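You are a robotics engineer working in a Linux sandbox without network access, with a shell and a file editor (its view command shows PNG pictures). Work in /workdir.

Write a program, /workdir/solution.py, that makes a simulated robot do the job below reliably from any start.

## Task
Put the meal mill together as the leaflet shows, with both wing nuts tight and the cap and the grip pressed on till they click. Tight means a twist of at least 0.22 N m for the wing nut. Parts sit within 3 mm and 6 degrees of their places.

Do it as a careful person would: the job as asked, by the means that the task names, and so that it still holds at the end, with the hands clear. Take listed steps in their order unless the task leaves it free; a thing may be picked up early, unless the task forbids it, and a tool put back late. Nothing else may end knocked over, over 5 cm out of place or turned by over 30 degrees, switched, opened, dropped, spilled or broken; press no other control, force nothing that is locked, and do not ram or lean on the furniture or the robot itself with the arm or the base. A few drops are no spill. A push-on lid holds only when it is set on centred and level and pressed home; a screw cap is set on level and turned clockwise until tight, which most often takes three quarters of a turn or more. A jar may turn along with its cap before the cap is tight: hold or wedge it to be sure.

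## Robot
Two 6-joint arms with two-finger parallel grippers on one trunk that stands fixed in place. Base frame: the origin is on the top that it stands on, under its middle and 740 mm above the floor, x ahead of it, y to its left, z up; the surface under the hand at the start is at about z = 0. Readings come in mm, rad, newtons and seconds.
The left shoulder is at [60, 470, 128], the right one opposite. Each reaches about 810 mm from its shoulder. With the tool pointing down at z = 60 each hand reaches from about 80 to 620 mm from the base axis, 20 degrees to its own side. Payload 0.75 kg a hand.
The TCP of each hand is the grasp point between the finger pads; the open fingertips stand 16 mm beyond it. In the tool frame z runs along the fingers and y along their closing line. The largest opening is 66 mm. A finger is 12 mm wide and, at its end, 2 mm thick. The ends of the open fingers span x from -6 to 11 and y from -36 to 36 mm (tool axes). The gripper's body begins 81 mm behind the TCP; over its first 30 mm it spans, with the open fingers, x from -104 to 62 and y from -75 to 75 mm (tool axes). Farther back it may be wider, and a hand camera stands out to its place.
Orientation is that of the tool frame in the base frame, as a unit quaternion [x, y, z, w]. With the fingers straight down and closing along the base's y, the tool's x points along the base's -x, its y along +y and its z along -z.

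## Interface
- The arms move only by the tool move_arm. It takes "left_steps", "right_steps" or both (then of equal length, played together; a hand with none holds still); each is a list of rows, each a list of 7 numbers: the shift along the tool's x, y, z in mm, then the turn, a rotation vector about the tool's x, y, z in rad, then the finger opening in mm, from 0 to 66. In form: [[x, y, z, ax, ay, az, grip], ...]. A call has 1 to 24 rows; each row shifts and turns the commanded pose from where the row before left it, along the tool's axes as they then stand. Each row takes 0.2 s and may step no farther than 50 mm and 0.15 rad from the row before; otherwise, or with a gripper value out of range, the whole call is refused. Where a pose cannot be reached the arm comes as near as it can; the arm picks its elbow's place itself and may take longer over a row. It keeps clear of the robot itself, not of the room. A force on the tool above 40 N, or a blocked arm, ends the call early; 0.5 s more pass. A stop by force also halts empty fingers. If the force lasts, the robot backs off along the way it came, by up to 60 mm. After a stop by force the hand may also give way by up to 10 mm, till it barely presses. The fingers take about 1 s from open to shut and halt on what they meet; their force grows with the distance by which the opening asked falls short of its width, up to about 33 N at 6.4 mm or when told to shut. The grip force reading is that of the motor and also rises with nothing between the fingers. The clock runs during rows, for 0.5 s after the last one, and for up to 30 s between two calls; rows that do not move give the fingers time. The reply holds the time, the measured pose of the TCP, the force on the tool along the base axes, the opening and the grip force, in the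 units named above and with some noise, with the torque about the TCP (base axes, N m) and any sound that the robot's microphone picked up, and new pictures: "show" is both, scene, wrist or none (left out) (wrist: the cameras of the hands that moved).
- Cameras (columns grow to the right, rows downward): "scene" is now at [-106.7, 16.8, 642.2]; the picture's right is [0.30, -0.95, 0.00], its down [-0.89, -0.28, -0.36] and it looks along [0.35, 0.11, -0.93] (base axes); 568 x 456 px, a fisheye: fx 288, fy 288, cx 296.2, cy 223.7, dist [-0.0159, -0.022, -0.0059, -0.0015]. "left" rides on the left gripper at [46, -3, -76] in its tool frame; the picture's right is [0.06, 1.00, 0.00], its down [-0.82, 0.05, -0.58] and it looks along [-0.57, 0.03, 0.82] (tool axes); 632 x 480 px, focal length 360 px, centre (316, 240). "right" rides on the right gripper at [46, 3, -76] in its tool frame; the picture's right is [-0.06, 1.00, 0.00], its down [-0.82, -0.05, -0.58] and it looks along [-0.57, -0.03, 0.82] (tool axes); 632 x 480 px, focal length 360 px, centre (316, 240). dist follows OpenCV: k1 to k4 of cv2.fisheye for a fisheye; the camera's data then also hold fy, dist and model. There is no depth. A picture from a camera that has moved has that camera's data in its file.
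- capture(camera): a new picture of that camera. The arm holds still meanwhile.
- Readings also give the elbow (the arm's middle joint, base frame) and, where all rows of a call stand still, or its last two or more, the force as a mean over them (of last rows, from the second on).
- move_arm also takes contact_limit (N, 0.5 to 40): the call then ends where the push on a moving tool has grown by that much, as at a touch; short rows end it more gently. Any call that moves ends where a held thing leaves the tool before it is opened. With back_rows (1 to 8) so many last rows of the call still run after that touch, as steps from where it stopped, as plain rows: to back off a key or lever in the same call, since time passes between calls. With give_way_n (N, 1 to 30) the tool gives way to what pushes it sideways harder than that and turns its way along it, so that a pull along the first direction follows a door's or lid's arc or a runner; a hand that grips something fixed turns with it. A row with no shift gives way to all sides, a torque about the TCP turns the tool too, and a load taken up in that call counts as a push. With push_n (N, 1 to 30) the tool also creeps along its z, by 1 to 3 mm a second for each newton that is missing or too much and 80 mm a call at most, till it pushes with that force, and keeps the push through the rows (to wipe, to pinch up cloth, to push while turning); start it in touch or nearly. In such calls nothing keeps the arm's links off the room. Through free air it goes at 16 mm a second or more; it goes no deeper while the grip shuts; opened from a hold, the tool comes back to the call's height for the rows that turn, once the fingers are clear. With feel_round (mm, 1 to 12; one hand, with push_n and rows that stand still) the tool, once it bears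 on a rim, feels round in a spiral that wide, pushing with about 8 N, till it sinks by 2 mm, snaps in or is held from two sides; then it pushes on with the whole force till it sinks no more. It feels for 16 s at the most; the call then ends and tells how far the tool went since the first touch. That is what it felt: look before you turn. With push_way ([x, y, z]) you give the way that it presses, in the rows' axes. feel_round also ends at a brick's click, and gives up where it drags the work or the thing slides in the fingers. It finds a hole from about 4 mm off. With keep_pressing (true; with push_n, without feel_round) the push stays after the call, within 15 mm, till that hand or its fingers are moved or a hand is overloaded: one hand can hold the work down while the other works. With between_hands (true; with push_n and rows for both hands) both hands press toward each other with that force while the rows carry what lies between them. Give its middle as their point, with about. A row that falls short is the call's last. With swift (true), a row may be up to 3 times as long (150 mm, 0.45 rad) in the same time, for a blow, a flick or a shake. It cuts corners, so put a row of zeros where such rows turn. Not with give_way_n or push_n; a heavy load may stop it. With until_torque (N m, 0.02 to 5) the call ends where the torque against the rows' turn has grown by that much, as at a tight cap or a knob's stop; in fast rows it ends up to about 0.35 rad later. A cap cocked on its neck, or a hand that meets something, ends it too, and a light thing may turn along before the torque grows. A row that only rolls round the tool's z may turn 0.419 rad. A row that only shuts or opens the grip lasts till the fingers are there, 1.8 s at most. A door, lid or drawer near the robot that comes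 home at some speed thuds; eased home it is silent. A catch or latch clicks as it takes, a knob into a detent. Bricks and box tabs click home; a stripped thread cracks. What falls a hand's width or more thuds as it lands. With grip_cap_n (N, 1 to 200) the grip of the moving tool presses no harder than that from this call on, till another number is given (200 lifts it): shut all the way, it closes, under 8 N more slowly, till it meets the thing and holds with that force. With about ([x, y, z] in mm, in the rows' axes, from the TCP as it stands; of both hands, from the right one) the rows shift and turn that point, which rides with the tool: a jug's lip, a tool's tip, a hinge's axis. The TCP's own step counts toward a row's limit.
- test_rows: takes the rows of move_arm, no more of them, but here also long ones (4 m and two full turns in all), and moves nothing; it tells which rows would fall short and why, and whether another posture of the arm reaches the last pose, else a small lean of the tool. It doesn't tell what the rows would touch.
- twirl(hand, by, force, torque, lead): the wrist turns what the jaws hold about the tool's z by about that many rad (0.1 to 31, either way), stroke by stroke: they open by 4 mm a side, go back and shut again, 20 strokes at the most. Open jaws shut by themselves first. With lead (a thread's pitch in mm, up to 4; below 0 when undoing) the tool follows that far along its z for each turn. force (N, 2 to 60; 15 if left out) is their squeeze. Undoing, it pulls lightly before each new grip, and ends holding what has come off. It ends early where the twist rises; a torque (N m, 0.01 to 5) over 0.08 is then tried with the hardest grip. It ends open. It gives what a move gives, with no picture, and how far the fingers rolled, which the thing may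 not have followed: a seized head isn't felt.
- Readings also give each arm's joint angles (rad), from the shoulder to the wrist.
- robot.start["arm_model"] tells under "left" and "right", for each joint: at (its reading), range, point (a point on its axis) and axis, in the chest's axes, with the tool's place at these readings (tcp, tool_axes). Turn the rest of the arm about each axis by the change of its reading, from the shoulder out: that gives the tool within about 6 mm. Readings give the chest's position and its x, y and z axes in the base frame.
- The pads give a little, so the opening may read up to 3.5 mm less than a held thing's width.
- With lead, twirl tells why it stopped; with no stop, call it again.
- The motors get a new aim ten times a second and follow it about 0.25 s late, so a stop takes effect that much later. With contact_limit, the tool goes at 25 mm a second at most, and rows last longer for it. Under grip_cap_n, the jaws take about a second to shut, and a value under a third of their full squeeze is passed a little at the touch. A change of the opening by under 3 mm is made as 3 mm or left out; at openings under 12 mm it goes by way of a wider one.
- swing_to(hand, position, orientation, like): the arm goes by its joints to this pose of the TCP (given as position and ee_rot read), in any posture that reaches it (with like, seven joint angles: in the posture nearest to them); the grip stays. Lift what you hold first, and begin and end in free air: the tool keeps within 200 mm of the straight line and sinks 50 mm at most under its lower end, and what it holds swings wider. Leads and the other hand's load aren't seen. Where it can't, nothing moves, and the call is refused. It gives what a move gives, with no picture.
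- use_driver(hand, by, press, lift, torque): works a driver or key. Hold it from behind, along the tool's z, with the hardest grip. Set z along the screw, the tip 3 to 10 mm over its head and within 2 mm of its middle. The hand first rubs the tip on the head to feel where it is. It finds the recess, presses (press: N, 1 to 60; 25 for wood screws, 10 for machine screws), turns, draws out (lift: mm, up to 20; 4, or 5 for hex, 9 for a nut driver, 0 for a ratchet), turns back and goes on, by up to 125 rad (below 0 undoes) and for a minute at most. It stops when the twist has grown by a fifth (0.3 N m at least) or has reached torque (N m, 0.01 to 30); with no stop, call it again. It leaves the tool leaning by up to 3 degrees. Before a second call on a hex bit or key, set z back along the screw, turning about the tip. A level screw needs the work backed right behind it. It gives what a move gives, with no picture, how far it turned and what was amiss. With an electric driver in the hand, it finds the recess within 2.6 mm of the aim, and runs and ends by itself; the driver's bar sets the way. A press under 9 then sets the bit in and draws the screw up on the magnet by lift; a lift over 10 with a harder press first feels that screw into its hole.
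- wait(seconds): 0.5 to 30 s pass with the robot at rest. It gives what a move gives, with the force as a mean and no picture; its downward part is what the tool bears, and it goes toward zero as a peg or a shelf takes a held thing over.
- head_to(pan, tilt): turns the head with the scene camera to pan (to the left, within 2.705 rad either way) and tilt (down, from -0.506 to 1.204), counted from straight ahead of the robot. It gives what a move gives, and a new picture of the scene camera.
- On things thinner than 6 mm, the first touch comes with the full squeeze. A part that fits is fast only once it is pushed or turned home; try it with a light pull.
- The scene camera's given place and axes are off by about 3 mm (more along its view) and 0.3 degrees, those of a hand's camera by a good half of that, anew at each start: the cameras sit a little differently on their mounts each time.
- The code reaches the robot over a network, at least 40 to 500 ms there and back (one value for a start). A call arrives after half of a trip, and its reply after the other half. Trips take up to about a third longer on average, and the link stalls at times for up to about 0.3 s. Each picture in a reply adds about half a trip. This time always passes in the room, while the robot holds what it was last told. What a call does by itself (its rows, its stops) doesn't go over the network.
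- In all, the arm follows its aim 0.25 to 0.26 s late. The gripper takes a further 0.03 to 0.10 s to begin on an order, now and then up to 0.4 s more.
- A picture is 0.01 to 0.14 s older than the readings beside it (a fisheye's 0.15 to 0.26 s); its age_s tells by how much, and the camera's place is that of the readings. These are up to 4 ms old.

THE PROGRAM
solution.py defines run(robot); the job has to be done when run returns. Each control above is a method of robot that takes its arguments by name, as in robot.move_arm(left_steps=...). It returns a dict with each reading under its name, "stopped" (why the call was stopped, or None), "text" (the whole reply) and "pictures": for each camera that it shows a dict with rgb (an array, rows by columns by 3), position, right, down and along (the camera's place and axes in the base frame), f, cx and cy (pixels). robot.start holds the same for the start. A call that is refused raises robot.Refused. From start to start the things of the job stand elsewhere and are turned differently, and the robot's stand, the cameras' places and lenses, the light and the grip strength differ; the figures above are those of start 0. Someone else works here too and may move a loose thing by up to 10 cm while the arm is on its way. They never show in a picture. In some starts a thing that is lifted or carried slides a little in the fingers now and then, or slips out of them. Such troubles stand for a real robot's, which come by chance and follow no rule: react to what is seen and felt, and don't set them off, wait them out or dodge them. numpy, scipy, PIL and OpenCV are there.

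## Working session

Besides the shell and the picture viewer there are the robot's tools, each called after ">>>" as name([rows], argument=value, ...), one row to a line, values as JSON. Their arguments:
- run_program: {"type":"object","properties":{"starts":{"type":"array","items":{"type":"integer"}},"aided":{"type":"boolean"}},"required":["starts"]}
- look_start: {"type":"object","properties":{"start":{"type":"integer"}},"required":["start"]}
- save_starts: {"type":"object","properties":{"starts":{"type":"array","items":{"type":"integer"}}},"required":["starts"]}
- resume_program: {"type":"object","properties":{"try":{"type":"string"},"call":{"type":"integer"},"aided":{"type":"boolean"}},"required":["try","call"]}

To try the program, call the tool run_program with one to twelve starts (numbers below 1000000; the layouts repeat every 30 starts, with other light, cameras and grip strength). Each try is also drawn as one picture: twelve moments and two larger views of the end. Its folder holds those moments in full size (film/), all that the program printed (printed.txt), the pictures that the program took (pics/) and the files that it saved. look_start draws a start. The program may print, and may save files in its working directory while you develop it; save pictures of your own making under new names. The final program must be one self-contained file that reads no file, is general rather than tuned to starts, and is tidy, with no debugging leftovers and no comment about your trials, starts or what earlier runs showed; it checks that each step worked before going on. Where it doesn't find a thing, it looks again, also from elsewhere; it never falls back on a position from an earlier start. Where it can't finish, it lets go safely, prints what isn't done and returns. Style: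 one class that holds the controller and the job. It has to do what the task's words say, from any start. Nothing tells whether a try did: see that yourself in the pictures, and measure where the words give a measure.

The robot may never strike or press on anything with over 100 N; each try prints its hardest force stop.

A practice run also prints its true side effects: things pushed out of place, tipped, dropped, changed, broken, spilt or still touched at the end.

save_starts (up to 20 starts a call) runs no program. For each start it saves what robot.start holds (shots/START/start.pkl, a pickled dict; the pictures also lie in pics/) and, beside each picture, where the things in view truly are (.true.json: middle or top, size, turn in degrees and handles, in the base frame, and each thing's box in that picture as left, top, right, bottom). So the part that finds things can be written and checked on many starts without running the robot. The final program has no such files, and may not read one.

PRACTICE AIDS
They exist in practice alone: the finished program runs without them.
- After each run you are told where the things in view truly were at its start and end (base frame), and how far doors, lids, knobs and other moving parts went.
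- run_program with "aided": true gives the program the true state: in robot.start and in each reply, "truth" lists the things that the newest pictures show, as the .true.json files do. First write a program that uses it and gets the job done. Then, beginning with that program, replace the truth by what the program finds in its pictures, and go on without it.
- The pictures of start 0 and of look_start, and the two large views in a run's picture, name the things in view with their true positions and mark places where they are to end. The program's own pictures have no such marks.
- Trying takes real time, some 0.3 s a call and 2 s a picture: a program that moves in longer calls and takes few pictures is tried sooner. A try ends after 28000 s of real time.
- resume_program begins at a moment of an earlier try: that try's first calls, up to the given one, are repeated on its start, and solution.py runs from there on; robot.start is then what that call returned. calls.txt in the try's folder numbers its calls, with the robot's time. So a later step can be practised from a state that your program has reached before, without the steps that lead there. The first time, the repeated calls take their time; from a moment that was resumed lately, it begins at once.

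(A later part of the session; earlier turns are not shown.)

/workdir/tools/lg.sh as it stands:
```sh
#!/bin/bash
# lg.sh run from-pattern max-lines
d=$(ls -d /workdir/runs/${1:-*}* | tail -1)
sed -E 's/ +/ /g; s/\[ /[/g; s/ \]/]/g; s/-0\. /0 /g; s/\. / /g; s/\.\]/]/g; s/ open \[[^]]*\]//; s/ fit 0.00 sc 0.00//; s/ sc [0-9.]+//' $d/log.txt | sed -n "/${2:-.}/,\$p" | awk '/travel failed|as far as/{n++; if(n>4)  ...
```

```bash
cd /workdir && cat src/f_plan.py; cat solution.py; cat tools/devjob.py
```

```text
    # ---------------------------------------------------------------------- planning

    def named(self, name):
        return self.all_named(name)[0]

    def seat_of(self, step):
        return self.named(step.base).pose @ step.seat

    def way_of(self, step):
        return self.mill.pose[:3, :3] @ step.way

    def pan_corridor(self):
        """Points on the table in front of the mill, where the pan has to pass."""
        return placed(self.mill.pose, list(product(range(-190, -50, 5), range(-30, 31, 5), [10])))

    def free_places(self, thing):
        """Some poses on the table, well apart, in which a part could be set down."""
        kind, spots = thing.kind, placed(self.mill.pose, WORK_AREA)
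        spots = spots[(spots[:, 0] > 80) & (spots[:, 0] < 560) & (abs(WORK_AREA[:, 1]) < 440)]
        points = np.r_[self.fixtures([thing]), placed(self.mill.pose, [circle(r, 0, 60) for r in (60, 115)])[0:2].reshape(-1, 3)]
        if not any(pan.seated for pan in self.all_named('pan')):
            points = np.r_[points, self.pan_corridor(), self.pan_corridor() - (30, 0, 0)]
        near = cKDTree(points[points[:, 2] < 260, :2])
        room = near.query(spots[:, :2])[0]
        merit = np.where(room > 30, room.clip(0, 90 + kind.radius) - 0.12 * abs(spots[:, 1]), -np.inf)
        places = []
        for _ in range(12):
            if merit.max() > -np.inf:
                spot = spots[merit.argmax()]
                merit[norm(spots - spot, axis=1) < 100] = -np.inf
                places += [pose for pose in resting_poses(kind, *spot[:2], step=30) if pose[2, 2] > -0.9
                           and near.query(placed(pose, kind.cloud[::5])[:, :2])[0].min() > 20]
        return places

    def first_costs(self, hand, tools, grips, rise):
        """The least that grips at these tool poses can cost: by reach, lean and the table alone."""
        costs = np.full(tools.shape[:-2], np.inf)
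        lowest = (tools[..., 2, :3] @ HAND_CORNERS.T.astype(tools.dtype)).min(-1) + tools[..., 2, 3]
        widths = np.array([grip.width for grip in grips])[:, None]
        slant = abs(tools[..., 2, 1])
        fine = (lowest - slant * (widths / 2 + 7) > 1.2) & (slant < 0.5) & (tools[..., 2, 2] < 0.2)
        room = np.minimum(joint_room(self.joints_for(hand, tools[fine])),
                          joint_room(self.joints_for(hand, shift(*rise) @ tools[fine])))
        costs[fine] = np.where(room > 0.02, 0.03 / (room.clip(0, 1) + 0.05), np.inf)
        return costs + 2 * slant * (widths > 5) + np.array([grip.cost for grip in grips])[:, None] / 2

    def least_gap(self, hand, poses, points, opening):
        """The least clearance at some tool poses; the test ends at the first one that fails."""
        least = 12.0
        for joints in self.joints_for(hand, np.array(poses)):
            if joint_room(joints) < -0.05:
                return 0.0
            least = min(least, self.clearance(hand, joints, points, opening, enough=least))
            if least < 1.2:
                return 0.0
        return least

    def table_cost(self, hand, kind, pose, grip, points):
        """What the lack of room adds to the cost of a grip on a part that rests at this pose."""
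        tool, opening = pose @ grip.pose, min(FULL_OPENING, grip.width + 14)
        poses = [tool @ shift(z=-back) for back in (0, 20, grip.run_up)]
        least = self.least_gap(hand, poses, np.r_[points, placed(pose, kind.cloud).astype(np.float32)], opening)
        least = min(least, self.least_gap(hand, [shift(z=35) @ tool], points, grip.width))
        return 2.5 / least if least > 1.2 else np.inf

    def seat_cost(self, hand, step, seat, grip, points):
        """The same for a part on its way to the seat; also how far before it to let go."""
        way, kind, best = self.way_of(step), KINDS[step.name], (np.inf, 0.0)
        for drop in np.linspace(0, step.drop, int(step.drop / 4) + 2):
            pose = shift(*(-drop * way)) @ seat
            tool = pose @ grip.pose
            least = self.least_gap(hand, [tool @ shift(z=-back) for back in (0, 20, grip.run_up - 15)], points,
                                   min(FULL_OPENING, grip.width + 9))
            if least > 1.2:
                best = min(best, (2.5 / least + drop / 15, drop))
            if least > 5:
                break
        if best[0] < np.inf:
            poses = [shift(*(-ahead * way)) @ seat @ grip.pose
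                     for ahead in np.linspace(step.entry, best[1], int(step.entry / 25) + 2)[:-1]]
            least = self.least_gap(hand, poses, points, grip.width)
            best = (best[0] + 2.5 / least if least > 1.2 else np.inf, best[1])
        return best

    def plan(self, thing, step=None, without=()):
        """The first of the cheapest moves that bring a part to its seat, or just to a free spot.

        On its way the part may be set down on the table, to turn it or to change hands.
        """
        kind, grips, hands = thing.kind, thing.kind.grips, list(SIDE)
        points = self.fixtures([thing, *without])
        poses = np.array([grip.pose for grip in grips])[:, None]
        turns = rz(np.arange(kind.order) * 2 * pi / kind.order)
        places = [thing.pose, *self.free_places(thing)]
        # costs[place, hand, grip, turn] start as lower bounds, and are made true where they matter.
        costs = np.array([[self.first_costs(hand, place @ turns @ poses, grips, (0, 0, 35)) for hand in hands]
                          + np.array(0.8 * (place[2, 2] < 0.9)) for place in places])
        costs += np.array([[1.5 * sum(failure == (hand, id(grip)) for failure in self.failures) for grip in grips]
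                           for hand in hands])[..., None]
        tables, allowed = Record(costs=costs, least=costs.min(-1), known=np.zeros(costs.shape, bool)), set()
        if step:
            seats = self.seat_of(step) @ rz(np.arange(step.order) * 2 * pi / step.order)
            costs = np.array([self.first_costs(hand, seats @ poses, grips, -step.entry * self.way_of(step))
                              for hand in hands]) + self.seat_bias(step, seats, poses)
            goals = Record(costs=costs, least=costs.min(-1), known=np.zeros(costs.shape, bool))
            drops = np.zeros(costs.shape)
        for count in range(4000):
            # values[n][hand, grip] is the cost still to come for a held part, with n more stops allowed.
            values = [goals.least if step else tables.least[1:].min(0, initial=np.inf)]
            stops = []
            for _ in range(3 if step else 0):
                onward = (tables.least[1:] + values[-1]).min((1, 2), initial=np.inf)
                stops.append(tables.least[1:] + onward[:, None, None] + 2.5)
                values.append(np.minimum(values[0], stops[-1].min(0, initial=np.inf)))
            place, chain = 0, []
            for level in range(len(values) - 1, -1, -1):
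                total = tables.least[place] + values[level]
                h, g = np.unravel_index(total.argmin(), total.shape)
                if np.isinf(total[h, g]):
                    return None
                chain.append((place, h, g, tables.costs[place, h, g].argmin()))
                if step and values[level][h, g] == values[0][h, g]:
                    chain.append((h, g, goals.costs[h, g].argmin()))
                    break
                place = 1 + (stops[level - 1] if step else tables.least[1:])[:, h, g].argmin()
                chain.append((place, h, g, tables.costs[place, h, g].argmin()))
            unknown = [at for at in chain if not (tables if len(at) == 4 else goals).known[at]]
            for at in unknown:
                (h, g, k), book = at[-3:], tables if len(at) == 4 else goals
                if book is tables:
                    extra = self.table_cost(hands[h], kind, places[at[0]] @ turns[k], grips[g], points)
                else:
                    extra, drops[at] = self.seat_cost(hands[h], step, seats[k], grips[g], points)
                book.costs[at] += max(extra - (0.4 if book is tables else 0.8) - count / 250, -0.1)
                book.known[at], book.least[at[:-1]] = True, book.costs[at[:-1]].min()
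            for at in chain[:2] * (not unknown):
                if len(at) == 4 and at not in allowed:
                    hand, tool = hands[at[1]], places[at[0]] @ turns[at[3]] @ grips[at[2]].pose
                    allowed.add(at)
                    if not all(self.allowed(hand, self.joints_for(hand, tool @ shift(z=-back))) for back in (0, 55)):
                        tables.costs[at], unknown = np.inf, [at]
                        tables.least[at[:-1]] = tables.costs[at[:-1]].min()
            if not unknown:
                (_, h, g, k), end = chain[:2]
                final = len(end) == 3
                return Record(hand=hands[h], grip=grips[g], turn=turns[k], final=final, moves=len(chain) // 2,
                              goal=inv(self.seat_of(step)) @ seats[end[-1]] if final
                              else places[end[0]] @ turns[end[-1]], drop=drops[end] if final else 0.0)
        return None

    def seat_bias(self, step, seats, poses):
        """What a stage adds to the cost of each grip and turn at its seat."""
        if step.name == 'crank':
            return np.where(seats[:, :3, 0] @ self.mill.pose[:3, 1] < -0.7, 0.0, np.inf)
        if step.name == 'pan':
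            return np.where(poses[..., 1, 3] < -25, 0.0, np.inf)
        return np.where(abs(poses[..., 2, 1]) < 0.6, 0.0, np.inf)

    def loose_parts(self, but=None):
        return [thing for thing in self.things if thing.kind.grips and not thing.seated and thing is not but]

    def blocker(self, thing, step):
        """The loose part that leaves no room to move this one, if there is such a part."""
        near = cKDTree(placed(thing.pose, thing.kind.cloud))
        if step and step.name == 'pan':
            near = cKDTree(np.r_[near.data, self.pan_corridor()])
        others = sorted(self.loose_parts(thing), key=lambda t: near.query(placed(t.pose, t.kind.cloud))[0].min())
        if self.plan(thing, step, others):
            return next(t for i, t in enumerate(others) if self.plan(thing, step, others[:i + 1]))
        return None

    def can_pick(self, thing, points):
        """Whether some hand could take a part up among these points."""
        kind = thing.kind
        poses = thing.pose @ rz(np.arange(kind.order) * 2 * pi / kind.order)
        for hand in SIDE:
            costs = self.first_costs(hand, poses @ np.array([grip.pose for grip in kind.grips])[:, None], kind.grips,
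                                     (0, 0, 35))
            if any(self.table_cost(hand, kind, poses[k], kind.grips[g], points) < np.inf
                   for g, k in zip(*np.nonzero(costs < np.inf))):
                return True
        return False

    def misplaced(self):
        """The loose parts that lie in the pan's way, or that the growing mill would put out of reach."""
        corridor, points = cKDTree(self.pan_corridor()[:, :2]), self.fixtures(self.loose_parts())
        seats, found = {'mill': self.mill.pose}, []
        for step in STAGES:
            for thing in self.all_named(step.name) * (step.name not in seats and step.name != 'pan'):
                if not thing.seated and (corridor.query(placed(thing.pose, thing.kind.cloud)[:, :2])[0].min() < 8
                                         or not self.can_pick(thing, points)):
                    found.append(thing)
            seats[step.name] = seats[step.base] @ step.seat
            points = np.r_[points, placed(seats[step.name], KINDS[step.name].cloud).astype(np.float32)]
        return found
import sys,os
os.environ["OMP_NUM_THREADS"]=os.environ["OPENBLAS_NUM_THREADS"]="1"
sys.path[:0]=['/workdir','/workdir/tools']
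from devjob import *
class Dev(Logged,Assembler): pass
def run(robot):
    cfg=json.load(open('/workdir/cfg.json'));first=0
    if cfg.get('raw'): return exec(open('/workdir/'+cfg['raw']).read(),{**globals(),'robot':robot})
    if cfg.get('restore'): a=Dev.__new__(Dev);a.robot=robot
    else: a=Dev(robot)
    a.setup()
    try:
        if cfg.get('restore'):
            a.restore(glob.glob('/workdir/runs/%s*'%cfg['restore'])[0]+'/ck_%s.pkl'%cfg.get('ck',cfg['first']));first=cfg['first']
        else:
            a.tag='prepare';a.prepare();a.check_truth();a.checkpoint('found');a.tag='room';a.make_room()
        if cfg.get('pre'): exec(open('/workdir/'+cfg['pre']).read(),{**globals(),'a':a})
        for i,st in list(enumerate(STAGES))[first:cfg.get('last',99)]:
            if i in cfg.get('skip',()): continue
            a.checkpoint(i);a.tag=st.name;a.say('STAGE',i,st.name)
            if not a.fit_part(st):
                a.say('FAILED',i,st.name)
                if not (cfg.get('go_on') and sum(t.seated for t in a.things)>i+1): break
        else:
            a.checkpoint(cfg.get('last',99))
            if 'last' not in cfg:
                a.tag='square';a.say('STAGE square');a.square_crank();a.say('ALL DONE')
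        if cfg.get('post'): exec(open('/workdir/'+cfg['post']).read(),{**globals(),'a':a})
        for h in SIDE: a.park(h)
    except Exception:
        import traceback;a.say('CRASH',traceback.format_exc()[-1200:])
    finally:
        a.checkpoint('end')
from dev import *
import io
NAME={'meal pan':'pan','mill shaft':'shaft','feed worm':'worm','crank grip':'grip','shaft cap':'cap'}
def truth_things(start):
    seen={}
    for c in ('scene','left','right'):
        for t in json.load(open(f'/workdir/shots/{start%30}/pics/000_{c}.true.json'))['things']: seen[(t['name'],tuple(t['centre']))]=t
    return list(seen.values())
def truth_pose(t):
    n=NAME.get(t['name'],t['name']);K=KINDS[n];c=np.array(t['centre'])
    yaw=radians(t['yaw'])+(pi/2 if n in('bridge','hopper') else 0)
    if t['tilt']<20: R=rz(yaw)
    elif t['tilt']>160: R=rz(yaw)@ry(pi)
    else: R=rz(yaw)@rx(radians(90 if n!='grip' else 87))@rz(-pi/2)
    return n,shift(*c)@R@shift(*-K.middle)
def new(n,T): return Record(name=n,kind=KINDS[n],pose=T,seated=False)
def keep_outs(M): return [new('leaflet',M),new('tin',M@shift(268,-490))]
def from_truth(L):
    out=[]
    for t in L:
        if t['name'] in('peg board','shaft block','bridge rest'): continue
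        n,T=truth_pose(t);out.append(new(n,T))
        if n=='shaft': out.append(new('block',T@shift(30,0,-6)@rz(pi/2)))
        if n=='bridge': out.append(new('rest',T@shift(0,0,-12)))
    return out
def start_no(): return int(os.getcwd().split('start')[-1].split('_')[0])
class Saver(pickle.Pickler):
    def persistent_id(self,o):
        if isinstance(o,Record):
            for n,k in KINDS.items():
                if k is o: return n
class Loader(pickle.Unpickler):
    def persistent_load(self,n): return KINDS[n]
def save(o,f):
    with open(f,'wb') as h: Saver(h).dump(o)
def load(f): return Loader(open(f,'rb')).load()
class Spy:
    "counts and logs the calls"
    def __init__(self,robot,job): self.r=robot;self.start=robot.start;self.Refused=robot.Refused;self.job=job;self.n=0;self.log=[];self.spent=0
    def __getattr__(self,name):
        f=getattr(self.r,name)
        def call(**k):
            t=time.time();r=f(**k);self.spent+=time.time()-t;self.n+=1;self.last=r
            if r.get('truth'): self.truth=r['truth']
            if name not in('capture','test_rows'):
                self.log.append(dict(n=self.n,name=name,args=k,reply={a:b for a,b in r.items() if a not in('pictures','truth')},aim={h:a.aim for h,a in self.job.arms.items()},lag={h:a.lag for h,a in self.job.arms.items()},way={h:a.way for h,a in self.job.arms.items()}))
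                extra=[l for l in r['text'].split('\n') if any(w in l.lower() for w in('click','thud','sound','felt','feel','crack','as far as','twist','slid'))]
                if r['stopped'] or extra: self.job.say('   [%d %s] %s %s'%(self.n,name,r['stopped'],' | '.join(extra)[:400]))
            return r
        return call
class Logged:
    "keeps every view, with the things as they were believed, for later study"
    tag=''
    def setup(self):
        self.robot=Spy(self.robot,self);self.views=[];self.t0=time.time();self.out=open('log.txt','w')
    def say(self,*a): print(*a,file=self.out,flush=True)
    def look(self,camera):
        v=super().look(camera);r=self.robot.last
        v.rgb=r['pictures'][camera]['rgb'];v.tag=self.tag;v.truth=r.get('truth');v.n=self.robot.n;v.pose0=v.pose;v.table=self.table_colour[camera]
        v.before=[(t.name,t.pose,t.seated) for t in self.things];self.pending=getattr(self,'pending',[])+[v]
        return v
    def flush(self,keep=False):
        os.makedirs('v',exist_ok=True)
        for v in getattr(self,'pending',[]):
            d={k:x for k,x in vars(v).items() if k not in('image','edges','clear','colours','rgb','open')};d['after']=[(t.name,t.pose,t.seated) for t in self.things]
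            d['png']=cv2.imencode('.png',v.rgb)[1];pickle.dump(d,open('v/%04d.pkl'%v.n,'wb'))
        self.pending=[]
    def report(self,what,thing,ref):
        e=step_of(inv(ref)@thing.pose);e[:3]=ref[:3,:3]@e[:3];e[3:]=np.degrees(ref[:3,:3]@e[3:])
        V=[v.n for v in getattr(self,'pending',[])];self.flush()
        self.say('  %4d %-22s d=%s r=%s fit %.2f sc %.2f open %s %s'%(self.robot.n,what,e[:3].round(1),e[3:].round(1),getattr(thing,'fit',0),getattr(thing,'score',0),[round(a.opening,1) for a in self.arms.values()],V or ''))
    def true(self,names):
        T=getattr(self.robot,'truth',None)
        if isinstance(T,dict): T=T['things']
        if isinstance(T,list): self.say('      TRUE',' ; '.join('%s %s y%d t%d'%(t['name'],np.round(t['centre']).astype(int),t['yaw'],t['tilt']) for t in T if NAME.get(t['name'],t['name']) in names and t['centre'][2]>24))
    def survey(self,views):
        V=super().survey(views)
        if not hasattr(self,'views_n'): self.views_n=[v.n for v in V];self.view_poses=[v.pose for v in V];self.say('misfit',len(self.misfit),np.sqrt((self.misfit**2).mean(0)),'views',len(V))
        self.flush();return V
    def check_truth(self):
        import find_test;self.found=[];bad,sc,ex=find_test.check(self,'start%d'%start_no());self.say('FOUND bad',bad,'missing',self.missing())
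    def search(self,name,everywhere):
        self.say('  SEARCH',name,everywhere);super().search(name,everywhere);self.flush();self.say('   got',[(t.name,middle_of(t).round(),round(float(t.score),2)) for t in self.all_named(name) if not t.seated],'missing',self.missing())
    def misplaced(self):
        r=super().misplaced();self.say('  misplaced',[t.name for t in r]);return r
    def peek(self,hand,thing):
        if self.robot.start.get('truth'): self.look(OTHER[hand]);self.true((thing.name,))
    def sight(self,hand,*a,**k):
        V=super().sight(hand,*a,**k);T=self.turning_parts()
        self.say('      views',[(round(float(np.degrees(np.arctan2(*v.pose[1::-1,2])))),round(float(np.degrees(np.arcsin(-v.pose[2,2]))))) for v in V],'shaft lean %s yaw %.0f'%(np.degrees(T[0].pose[:2,2]).round(1),np.degrees(np.arctan2(*T[0].pose[1::-1,0]))%90) if T else '','trim',step_of(self.arms[hand].trim)[:3].round(1));return V
    def confirm(self,thing,*a):
        r=super().confirm(thing,*a);self.true((thing.name,'crank'));return r
    def insert(self,step,move):
        r=super().insert(step,move);self.true((step.name,'shaft'));return r
    def inspect(self,thing):
        b=thing.pose;n=thing.name;r=super().inspect(thing);self.report('inspect %s%s'%(n,'' if r else ' NO '+thing.name),thing,b);return r
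    def plan(self,thing,step=None,without=()):
        t=time.time();m=super().plan(thing,step,without)
        if len(without): return m
        self.say('  plan',thing.name,'NONE' if m is None else '%s pitch %d final %s moves %d drop %.0f to %s'%(m.hand,round(np.degrees(np.arctan2(-m.grip.pose[2,0],-m.grip.pose[2,2]))),m.final,m.moves,m.drop,m.goal[:3,3].round()),'%.1fs'%(time.time()-t));return m
    def travel(self,hand,goal,*a,**k):
        r=super().travel(hand,goal,*a,**k)
        if not r: self.say('  travel failed',hand,np.round(goal,2))
        return r
    def checkpoint(self,name):
        self.flush();d={k:v for k,v in vars(self).items() if k not in('robot','views','out','pending','reply','t0','found')}
        save(dict(state=d,n=self.robot.n),f'ck_{name}.pkl');pickle.dump(self.robot.log,open('calls.pkl','wb'))
        self.say('CHECKPOINT',name,'call',self.robot.n,'real %.0f (robot %.0f) clock %.0f'%(time.time()-self.t0,self.robot.spent,self.reply['clock']))
    def restore(self,f):
        D=load(f);self.floor=0.0;vars(self).update(D['state']);self.robot.n=D['n'];self.reply=self.robot.start
def load_view(run,n):
    if not os.path.isdir(run): run=glob.glob(f'/workdir/runs/{run}*')[0]
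    v=Record(**pickle.load(open(f'{run}/v/{n:04d}.pkl','rb')));v.rgb=cv2.imdecode(v.png,1)
    v.image=cv2.GaussianBlur(v.rgb.astype(np.float32),(0,0),0.7);v.clear=np.ones(v.image.shape[:2],np.float32)
    for s in v.screens: v.clear*=1-silhouette(v,s)
    v.edges=edge_map(v.image)*v.clear[...,None];v.colours=colour_maps(v.image,v.clear,v.table);return v
```

```bash
cd /workdir && tools/lg.sh 029_start7 "STAGE 11" 400 | grep -v -E "settled|pre-grasp| grasp|views|hold moved|  twist " | cut -c1-140 | head -120
```

```text
STAGE 11 wing nut
 1034 inspect wing nut d=[-0.9 1 -0] r=[0 0 -0.2] fit 0.69 [1034]
 plan wing nut right pitch 84 final True moves 1 drop 0 to [0 0 0] 0.2s
 1045 in hand d=[0.2 0 -1.5] r=[0.1 -0.4 -0.1] fit 0.71 [1045]
 1055 sighted d=[-1.1 -1.9 3] r=[0 -0.9 0] fit 0.61 [1050, 1053, 1055]
 1060 gate 5/0 short 0.5 d=[0.2 0.6 -5] r=[0 0.1 -0] fit 0.76 
 1061 seat d=[0.3 0.6 0.5] r=[0.3 -0.3 0.1] fit 0.76 
 1066 let go d=[-0.6 -0.6 -1.6] r=[0.3 -0.7 -1.1] fit 0.85 [1064, 1066]
 TRUE mill shaft [340 -30 150] y177 t0 ; wing nut [340 44 206] y-158 t0 ; wing nut [340 -104 213] y104 t0
 1075 over lean 0 miss 0.7 d=[-0.5 0.5 -0.3] r=[0 -0.2 0] [1071]
 1080 stroke twist 0.13 d=[0 0 0] r=[0 0 -0] fit 0.68 
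 TRUE wing nut [340 44 206] y-158 t0 ; wing nut [340 -104 212] y-62 t0
 1089 stroke twist 0.14 d=[0 0 0] r=[0 0 -0] fit 0.68 [1083]
 TRUE wing nut [340 44 206] y-158 t0 ; wing nut [340 -104 212] y121 t0
 1098 stroke twist 0.13 d=[0 0 0] r=[0 0 -0] fit 0.68 [1092]
 TRUE wing nut [340 44 206] y-158 t0 ; wing nut [340 -104 211] y-58 t0
 1107 stroke twist 0.12 d=[0 0 0] r=[0 0 -0] fit 0.68 [1101]
 TRUE wing nut [340 44 206] y-158 t0 ; wing nut [340 -104 210] y121 t0
 1116 stroke twist 0.11 d=[0 0 0] r=[0 0 -0] fit 0.68 [1110]
 TRUE wing nut [340 44 206] y-158 t0 ; wing nut [340 -104 210] y-60 t0
 1125 stroke twist 0.11 d=[0 0 0] r=[0 0 -0] fit 0.68 [1119]
 TRUE wing nut [340 44 206] y-158 t0 ; wing nut [340 -104 209] y121 t0
 1134 stroke twist 0.08 d=[0 0 0] r=[0 0 -0] fit 0.68 [1128]
 TRUE wing nut [340 44 206] y-158 t0 ; wing nut [340 -104 208] y-56 t0
 1143 stroke twist 0.14 d=[0 0 0] r=[0 0 -0] fit 0.68 [1137]
 TRUE wing nut [340 44 206] y-158 t0 ; wing nut [340 -104 208] y126 t0
 1152 stroke twist 0.16 d=[0 0 0] r=[0 0 -0] fit 0.68 [1146]
 TRUE wing nut [340 44 206] y-158 t0 ; wing nut [340 -104 207] y-54 t0
 1161 stroke twist 0.16 d=[0 0 0] r=[0 0 -0] fit 0.68 [1155]
 TRUE wing nut [340 44 206] y-158 t0 ; wing nut [340 -104 207] y122 t0
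 1170 stroke twist 0.06 d=[0 0 0] r=[0 0 -0] fit 0.68 [1164]
 TRUE wing nut [340 44 206] y-158 t0 ; wing nut [340 -104 206] y-59 t0
 1179 stroke twist 0.17 d=[0 0 0] r=[0 0 -0] fit 0.68 [1173]
 TRUE wing nut [340 44 206] y-158 t0 ; wing nut [340 -104 205] y128 t0
 [1187 move_arm] stopped in row 24 (right hand): the torque grew by the amount asked; the commanded pose is now the measured one 
 1187 stop twist -0.01 at 1.86 d=[0 0 0] r=[0 0 -0] fit 0.68 [1182]
 1188 twist -0.02 at 1.858/1.850 d=[0 0 0] r=[0 0 -0] fit 0.68 
 1189 twist 0.32 at 1.883/1.858 d=[0 0 0] r=[0 0 -0] fit 0.68 
 1190 twist 0.44 at 1.908/1.879 d=[0 0 0] r=[0 0 -0] fit 0.68 
 1191 twist 0.39 at 1.933/1.903 d=[0 0 0] r=[0 0 -0] fit 0.68 
 1192 twist 0.42 at 1.958/1.926 d=[0 0 0] r=[0 0 -0] fit 0.68 
 1193 twist 0.42 at 1.983/1.951 d=[0 0 0] r=[0 0 -0] fit 0.68 
 1194 twist 0.43 at 2.008/1.979 d=[0 0 0] r=[0 0 -0] fit 0.68 
 1195 twist 0.42 at 2.033/2.005 d=[0 0 0] r=[0 0 -0] fit 0.68 
 1196 twist 0.45 at 2.058/2.024 d=[0 0 0] r=[0 0 -0] fit 0.68 
 1197 twist 0.48 at 2.083/2.052 d=[0 0 0] r=[0 0 -0] fit 0.68 
 1197 stroke twist 0.48 d=[0 0 0] r=[0 0 -0] fit 0.68 
 TRUE wing nut [340 44 206] y-158 t0 ; wing nut [340 -104 205] y-16 t0
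 1203 confirm d=[-0.6 0.3 -0.8] r=[-0.2 0.6 58.8] fit 0.79 [1200, 1203]
 TRUE wing nut [340 44 206] y-158 t0 ; wing nut [340 -104 205] y-16 t0
CHECKPOINT 12 call 1203 real 2605 (robot 2335) clock 3160
STAGE 12 setting ring
 1206 inspect setting ring d=[-0.3 0.1 -0] r=[0 0 1.2] fit 0.57 [1206]
 plan setting ring right pitch -12 final True moves 1 drop 0 to [0 0 0] 1.2s
 1217 in hand d=[-0.1 0.1 -2.5] r=[0.9 -0.2 -0.2] fit 0.62 [1217]
 1226 sighted d=[-2 0.8 3.2] r=[-2.8 0.4 -0.5] fit 0.63 [1222, 1224, 1226]
 1235 gate 42/0 short -0.8 d=[0.4 -1.2 -9.8] r=[-0.1 -0.1 -0.1] fit 0.78 
 1241 gate 12/0 short 1.7 d=[0.6 -1.1 -7.3] r=[0.2 -0.3 0] fit 0.64 
 1242 seat d=[0.8 -0.8 -0.2] r=[0.4 -0.4 -0] fit 0.64 
 1247 let go d=[0.3 -0.6 -1.1] r=[0.8 0.1 -1.5] fit 0.93 [1245, 1247]
 TRUE mill shaft [340 -30 150] y177 t0 ; setting ring [341 -31 214] y63 t1
CHECKPOINT 13 call 1247 real 2694 (robot 2417) clock 3243
STAGE 13 crank
 1252 inspect crank d=[-0.3 -0.3 -0] r=[0 0 -0.4] fit 0.71 [1252]
 plan crank left pitch -24 final False moves 2 drop 0 to [117 79 0] 0.8s
 1262 in hand d=[-0.8 -0.7 -1.1] r=[-2.8 -0.5 -0.4] fit 0.67 [1262]
 1268 set down d=[-0.2 -2.1 0.3] r=[-0.2 -0.2 -0] fit 0.70 [1266]
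 1274 inspect crank NO crank d=[0 0 0] r=[0 0 -0] fit 0.70 [1272, 1274]
 SEARCH crank False
 got [('crank', array([144., 29., 22]), 0.38)] missing []
 1285 inspect crank d=[0.3 -0.2 -0.3] r=[0 0 0.9] fit 0.57 [1283, 1285]
 plan crank right pitch -12 final True moves 1 drop 0 to [0 0 0] 0.2s
 1297 in hand d=[-0.4 0.7 -1.6] r=[-0.3 0.4 -0.5] fit 0.68 [1297]
 [1304 move_arm] None left hand out of reach, approached as far as the arm can: row 23 (row 23: the arm is stretched; short by 3.0 mm and 0.
 travel failed left [1.5 0.65 0.52 -0.64 1.86 1.25]
 1306 sighted d=[-1 -0.9 -0.8] r=[-0.2 0.1 1.2] fit 0.62 [1301, 1303, 1306]
 1312 gate 28/0 short 0.7 d=[0.3 -0.8 -8.3] r=[-0.1 0.2 -0] fit 0.66 
 1317 gate 15/0 short -0.5 d=[0.8 -1 -9.5] r=[-0.1 0.1 -0.2] fit 0.66 
 1318 seat d=[0.8 -1.2 -1.5] r=[0.2 0 -0.1] fit 0.66 
 1323 let go d=[0.9 -2.1 -3] r=[1.2 -0.5 -0.7] fit 0.49 [1321, 1323]
 1330 seat d=[0.4 -0.7 -3.2] r=[0 -0.2 -0.1] fit 0.49 
 1335 let go d=[0.8 -1.9 -1.8] r=[0.1 -0.5 -0.6] fit 0.52 [1333, 1335]
 TRUE mill shaft [341 -30 150] y176 t1 ; crank [337 -87 238] y-94 t7
CHECKPOINT 14 call 1335 real 2880 (robot 2583) clock 3445
STAGE 14 cap
 1339 inspect cap d=[2.1 -1.8 -0] r=[0 0 -1.7] fit 0.46 [1339]
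 plan cap right pitch -40 final True moves 1 drop 0 to [0 0 0] 0.5s
 1349 in hand d=[0.7 0 -0.4] r=[0.2 -2 -0.1] fit 0.81 [1349]
 1359 sighted d=[1.2 0 0.4] r=[-2.3 -1 0.1] fit 0.60 [1355, 1357, 1359]
 1365 gate 14/0 short 0.1 d=[0.9 -0.3 -8.9] r=[0.2 0 0] fit 0.77 
 1366 seat d=[1 -0.5 4.3] r=[0.5 -0.1 -0] fit 0.77 
 1371 let go d=[0.6 -2.4 3.1] r=[0.5 0.1 -0] fit 0.79 [1369, 1371]
 TRUE mill shaft [340 -30 150] y176 t0 ; shaft cap [340 -32 248] y-4 t0
 1379 over lean 18 miss 0.7 d=[-0.1 0.7 1.3] r=[-0.1 0 0] [1375]
 1380 push [-1 0 -0] d=[-0.1 -0.5 -0.1] r=[0.6 -0.5 -0.1] 
 1381 push [0 -1 1] d=[-0.3 -1 -0.3] r=[0.9 -0.7 -0.1] 
 1382 push [-1 -3 3] d=[-0.2 -0.7 -0.2] r=[1.1 -0.7 -0.1] 
 1383 push [-1 -2 4] d=[-0.2 -1 -0.3] r=[1.4 -0.9 -0.1] 
 1384 push [-1 -3 4] d=[-0.2 -1.2 -0.4] r=[1.7 -1.2 -0.1] 
 1385 push [-2 -4 6] d=[-0.3 -1.3 -0.5] r=[2 -1.3 -0.2] 
 1386 push [-2 -4 6] d=[-0.4 -1.6 -0.5] r=[2.3 -1.5 -0.1] 
 1387 push [-2 -5 7] d=[-0.8 -1.6 -0.6] r=[2.6 -1.7 -0.1] 
 1388 push [-2 -6 9] d=[-0.9 -1.9 -1] r=[2.8 -1.7 -0.1] 
 1389 push [-4 -7 9] d=[-0.5 -2.1 -1.3] r=[3 -1.9 -0.1] 
 1390 push [-3 -6 9] d=[-0.6 -2.2 -1.4] r=[3.2 -2 -0.2] 
 1391 push [-3 -7 12] d=[-0.6 -2.3 -1.4] r=[3.6 -2.2 -0.2] 
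 1392 push [-4 -6 13] d=[-0.9 -2.4 -1.9] r=[3.8 -2.5 -0.1] 
 1393 push [-3 -6 15] d=[-0.9 -2.5 -1.9] r=[4 -2.6 -0.2] 
 1394 push [-3 -5 16] d=[-0.9 -2.6 -2] r=[4.5 -2.8 -0.2] 
 1395 push [-3 -5 18] d=[-0.9 -2.7 -2] r=[4.7 -3 -0.2] 
 1396 push [-3 -5 19] d=[-0.8 -2.8 -2] r=[4.9 -3 -0.2] 
 1397 push [-2 -4 19] d=[-0.7 -2.8 -2] r=[5.1 -3.2 -0.2] 
 1398 push [-3 -5 21] d=[-0.7 -2.7 -1.9] r=[5.3 -3.2 -0.2] 
 1399 push [-3 -4 22] d=[-0.7 -2.9 -1.9] r=[5.5 -3.3 -0.2] 
 1400 push [-2 -4 23] d=[-0.7 -3 -2] r=[5.5 -3.3 -0.2] 
 1401 push [-1 -3 23] d=[-0.6 -3 -2] r=[5.7 -3.5 -0.1] 
 1402 push [-2 -3 24] d=[-0.5 -3 -1.7] r=[5.8 -3.6 -0.1] 
 1403 push [-1 -2 25] d=[-0.2 -2.7 -1.7] r=[5.9 -3.7 -0.3] 
 1404 push [-2 -2 27] d=[0 -2.6 -1.7] r=[6.1 -3.9 -0.3] 
 1405 push [-3 -5 24] d=[0.4 -2.5 -1.9] r=[6.1 -3.9 -0.3] 
```

```bash
cd /workdir && tools/lg.sh 029_start7 " 1405 push" 400 | grep -v -E "settled|pre-grasp| grasp|views|hold moved|  twist " | awk '/ push /{n++; if(n%5) next} {print}' | cut -c1-140 | head -100; ls runs/029_start7*; ls runs/029_start7*/film
```

```text
 1409 push [-2 -4 30] d=[1 -2.1 -2.2] r=[6.7 -4.2 -0.3] 
 [1412 move_arm] stopped in row 1 (right hand): the force on the tool passed its limit at 40 N (the readings are from after the stop); the c
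 1418 confirm d=[1.4 1 0.9] r=[-0.1 -0.6 1.1] fit 0.64 [1416, 1418]
 TRUE crank [337 -86 239] y-96 t6 ; shaft cap [342 -31 247] y-2 t1
 1427 over lean 18 miss 0.9 d=[-0.7 -0.7 0.5] r=[0.1 -0.2 0.1] [1421]
 1429 push [-1 -2 2] d=[0 -0.2 -0.1] r=[0.6 -0.3 -0] 
 1434 push [-2 -5 5] d=[-0.1 -0.7 -0.2] r=[2 -1 -0] 
 1439 push [-3 -4 12] d=[-0.6 -1.6 -0.3] r=[3.6 -2 -0.1] 
 1444 push [-2 -6 20] d=[-0.5 -2 -0.3] r=[4.9 -2.9 0] 
 1449 push [-3 -6 23] d=[-0.3 -2.2 -0.2] r=[5.5 -3.4 0.1] 
 1454 push [-2 -4 28] d=[0.2 -2 -0.4] r=[6.3 -3.8 0.1] 
 [1458 move_arm] stopped in row 1 (right hand): the force on the tool passed its limit at 40 N (the readings are from after the stop); the c
 1464 confirm d=[0.2 1.5 0.3] r=[-0.3 -0.5 0.9] fit 0.71 [1462, 1464]
 TRUE crank [337 -85 239] y-95 t5 ; shaft cap [342 -29 247] y-1 t1
 1470 over lean 18 miss 0.3 d=[0 -0.3 -0.1] r=[0 -0.1 0.3] [1467]
 1471 push [-1 0 0] d=[-0.1 -0.7 -0.1] r=[0.4 -0.2 0.1] 
 1476 push [-3 -4 5] d=[-0.4 -1.3 -0.3] r=[1.6 -0.9 -0.1] 
 1481 push [-5 -6 11] d=[-0.7 -2.2 -0.5] r=[3.3 -1.8 -0.1] 
 1486 push [-4 -6 19] d=[-0.8 -2.8 -0.5] r=[4.9 -2.7 -0.2] 
 1491 push [-3 -4 24] d=[-0.8 -2.8 -0.5] r=[5.7 -3.2 -0.3] 
 1496 push [-3 -3 28] d=[-0.7 -3.1 -0.5] r=[6.4 -3.7 -0.3] 
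 1501 push [-4 -4 29] d=[-0.1 -2.7 -0.3] r=[7.1 -4.1 -0.4] 
 [1504 move_arm] stopped in row 1 (right hand): the force on the tool passed its limit at 40 N (the readings are from after the stop); the c
 1510 confirm d=[0.8 0.5 0.7] r=[0 0.1 -0] fit 0.67 [1508, 1510]
 TRUE crank [338 -85 239] y-95 t6 ; shaft cap [342 -30 247] y-1 t1
FAILED 14 cap
CHECKPOINT 15 call 1510 real 3518 (robot 3194) clock 3738
STAGE 15 grip
 1514 inspect grip d=[-0.4 -1.1 -0] r=[0 0 0.2] fit 0.57 [1514]
 plan grip left pitch -60 final True moves 1 drop 0 to [0 0 0] 0.3s
 1522 in hand d=[2.5 2.5 -2.1] r=[-0.8 0 0.2] fit 0.67 [1522]
 1532 sighted d=[0.9 -1.8 -0.9] r=[0.6 0 -0.5] fit 0.53 [1528, 1530, 1532]
 1541 gate 31/0 short -0.9 d=[-1.1 -0.7 -9.9] r=[0.3 -0.2 -0.2] fit 0.79 
 1542 seat d=[-2.8 -1.3 19] r=[-1 -0.4 -0.5] fit 0.79 
 [1543 move_arm] None heard: thud
 1547 let go d=[-0.3 -1.8 -1.6] r=[0.3 -0.6 0.9] fit 0.19 [1545, 1547]
 TRUE mill shaft [341 -30 150] y175 t1
 1555 over lean 6 miss 0.5 d=[-0.4 0.3 -0.7] r=[-0.1 0 0.2] [1552]
 1557 push [0 0 -1] d=[0 -0.7 -4.9] r=[0.1 -0.1 -0.1] 
 1562 push [2 -1 -1] d=[-0.5 -1.5 -17.6] r=[0 0 -0.1] 
 1567 push [0 -1 -1] d=[-0.4 -1.9 -29.4] r=[0.1 -0.1 -0.1] 
 1572 push [-1 -1 -2] d=[0.3 -1.4 -42.1] r=[0.1 0.1 -0.2] 
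 1577 push [-1 -3 -1] d=[0.2 -1.3 -54] r=[0.2 0 -0.2] 
 1582 push [-1 -3 -2] d=[-0.2 -2 -66.4] r=[0.2 0 -0.2] 
 1587 push [-1 -2 -2] d=[0 -1.9 -79.1] r=[0.2 0 -0.4] 
 1592 push [-1 -2 -3] d=[-0.7 -2.8 -92.8] r=[0.1 0.1 -0.4] 
 1597 push [-1 -3 -3] d=[-0.1 -2.8 -102.7] r=[0.4 -0.2 -0.4] 
 1602 push [-3 -4 -5] d=[-0.8 -3.4 -114.3] r=[0.3 -0.1 -0.5] 
 1611 confirm d=[-3.2 1.6 -1.5] r=[-1 -0.8 -0.2] fit 0.21 [1609, 1611]
 TRUE crank [353 -86 239] y-78 t6
 1618 over lean 4 miss 0.7 d=[0.6 0.4 -0.1] r=[0 0 0.3] [1614]
 1620 push [0 0 0] d=[0.3 0 -5.1] r=[0 0 0] 
 1625 push [0 0 -0] d=[-0.1 -0.8 -17.1] r=[0.2 0 -0.1] 
 1630 push [-1 -1 -1] d=[-0.1 -1 -30.5] r=[0 0 -0.2] 
 1635 push [0 0 -1] d=[0.1 -1.4 -43.3] r=[0 0 -0.3] 
 1640 push [0 -1 -3] d=[0.3 -1.2 -55.2] r=[0 0 -0.3] 
 1645 push [0 0 -2] d=[0 -1.7 -67.2] r=[0 0 -0.3] 
 1650 push [-2 -2 -2] d=[0.5 -1.3 -77.9] r=[0.2 -0.1 -0.3] 
 1655 push [-1 -2 -3] d=[0.4 -1.8 -92.3] r=[0.2 0 -0.5] 
 1660 push [-2 -2 -4] d=[0.3 -2.1 -102.3] r=[0.2 -0.1 -0.5] 
 1665 push [-3 -3 -4] d=[0.2 -2.3 -114.2] r=[0.4 -0.3 -0.5] 
 1674 confirm d=[-1 1.8 0.2] r=[-0.1 -1.2 -0.1] fit 0.27 [1672, 1674]
 TRUE crank [353 -86 239] y-78 t6
 1680 over lean 4 miss 0.3 d=[0 0 -0.1] r=[0 0.2 -0.3] [1677]
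 1682 push [1 0 -1] d=[0 -0.1 -5.8] r=[0 0 0] 
 1687 push [1 -1 -1] d=[0.3 -0.5 -18.3] r=[0 0 -0.1] 
 1692 push [0 -1 -2] d=[0.4 -0.6 -30.9] r=[0.1 0.1 -0.2] 
 1697 push [0 0 -3] d=[0.3 -1 -43.2] r=[0.1 0.1 -0.2] 
 1702 push [0 -1 -3] d=[0.3 -1.2 -54.6] r=[0.1 0.1 -0.3] 
 1707 push [-1 -1 -3] d=[0.3 -1.5 -67.2] r=[0.3 0 -0.3] 
 1712 push [-1 -2 -3] d=[0.7 -1.4 -79.1] r=[0.3 -0.1 -0.3] 
 1717 push [-2 -4 -4] d=[0.7 -1.2 -90.5] r=[0.3 -0.1 -0.3] 
 1722 push [-2 -3 -4] d=[0.5 -2 -105.2] r=[0.3 -0.1 -0.5] 
 1727 push [-3 -3 -5] d=[0.3 -2.2 -115] r=[0.5 -0.1 -0.5] 
 1736 confirm d=[-0.2 1 2.7] r=[0.2 -0.4 0.4] fit 0.28 [1734, 1736]
 TRUE crank [353 -86 239] y-78 t6
FAILED 15 grip
CHECKPOINT 99 call 1736 real 3858 (robot 3507) clock 4081
STAGE square
 1742 over lean 0 miss 0.7 d=[0.6 -0.4 -0.6] r=[0 0 -0.1] [1739]
 1748 confirm d=[-1.2 1.3 2.7] r=[-0.5 -0.3 -0.5] fit 0.21 [1748]
 TRUE crank [353 -86 239] y-78 t6
ALL DONE
CHECKPOINT end call 1749 real 3884 (robot 3529) clock 4119
calls.pkl
calls.txt
ck_0.pkl
ck_1.pkl
ck_10.pkl
ck_11.pkl
ck_12.pkl
ck_13.pkl
ck_14.pkl
ck_15.pkl
ck_2.pkl
ck_3.pkl
ck_4.pkl
ck_5.pkl
ck_6.pkl
ck_7.pkl
ck_8.pkl
ck_9.pkl
ck_99.pkl
ck_end.pkl
ck_found.pkl
film
film.png
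log.txt
pics
printed.txt
solution.py
v
00_0s.png
01_77s.png
02_191s.png
03_416s.png
04_801s.png
05_1108s.png
06_1371s.png
07_1878s.png
08_2567s.png
09_3160s.png
10_3693s.png
11_4119s.png
```

```bash
cd /workdir && cat tools/show.py; python tools/show.py 029_start7 4 60 crank 1321 1321b 1335 1335b 1369 1369b 1416 1416b 1418 1418b
```

```text
"show.py run scale crop name n n n ... : overlays of the believed poses"
from devjob import *
run,s,crop,name=sys.argv[1],float(sys.argv[2]),int(sys.argv[3]),sys.argv[4];ims=[];lab=[]
for a in sys.argv[5:]:
    v=load_view(run,int(a.rstrip('bn')));L=v.before if a.endswith('b') else v.after
    if a.endswith('b'): v.pose=v.pose0
    T=[Record(name=n,kind=KINDS[n],pose=p) for n,p,_ in L if hasattr(KINDS[n],'mesh')]
    c=[t for t in T if t.name==name]
    c.sort(key=lambda t:norm(placed(inv(v.pose),middle_of(t))[:2]));T=c+[t for t in T if t.name!=name]
    at=placed(c[0].pose,(0,0,0) if name=='shaft' and a.endswith('x') else c[0].kind.middle) if c else None
    ims.append(draw(v,T,s,crop or None,at=at,dots=not a.endswith('n')));lab.append(f'{a} {v.camera} {v.tag}')
mont(ims,'/workdir/view/a.png',min(len(ims),max(1,1900//ims[0].shape[1])),1,lab)
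```

View /workdir/view/a.png

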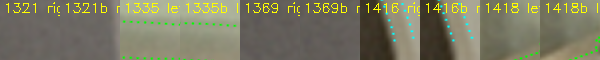

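```bash
cd /workdir && python tools/show.py 029_start7 1.5 620 crank 1321 1335 1335n 1416 1418 1418n
```

```text
(no output)
```

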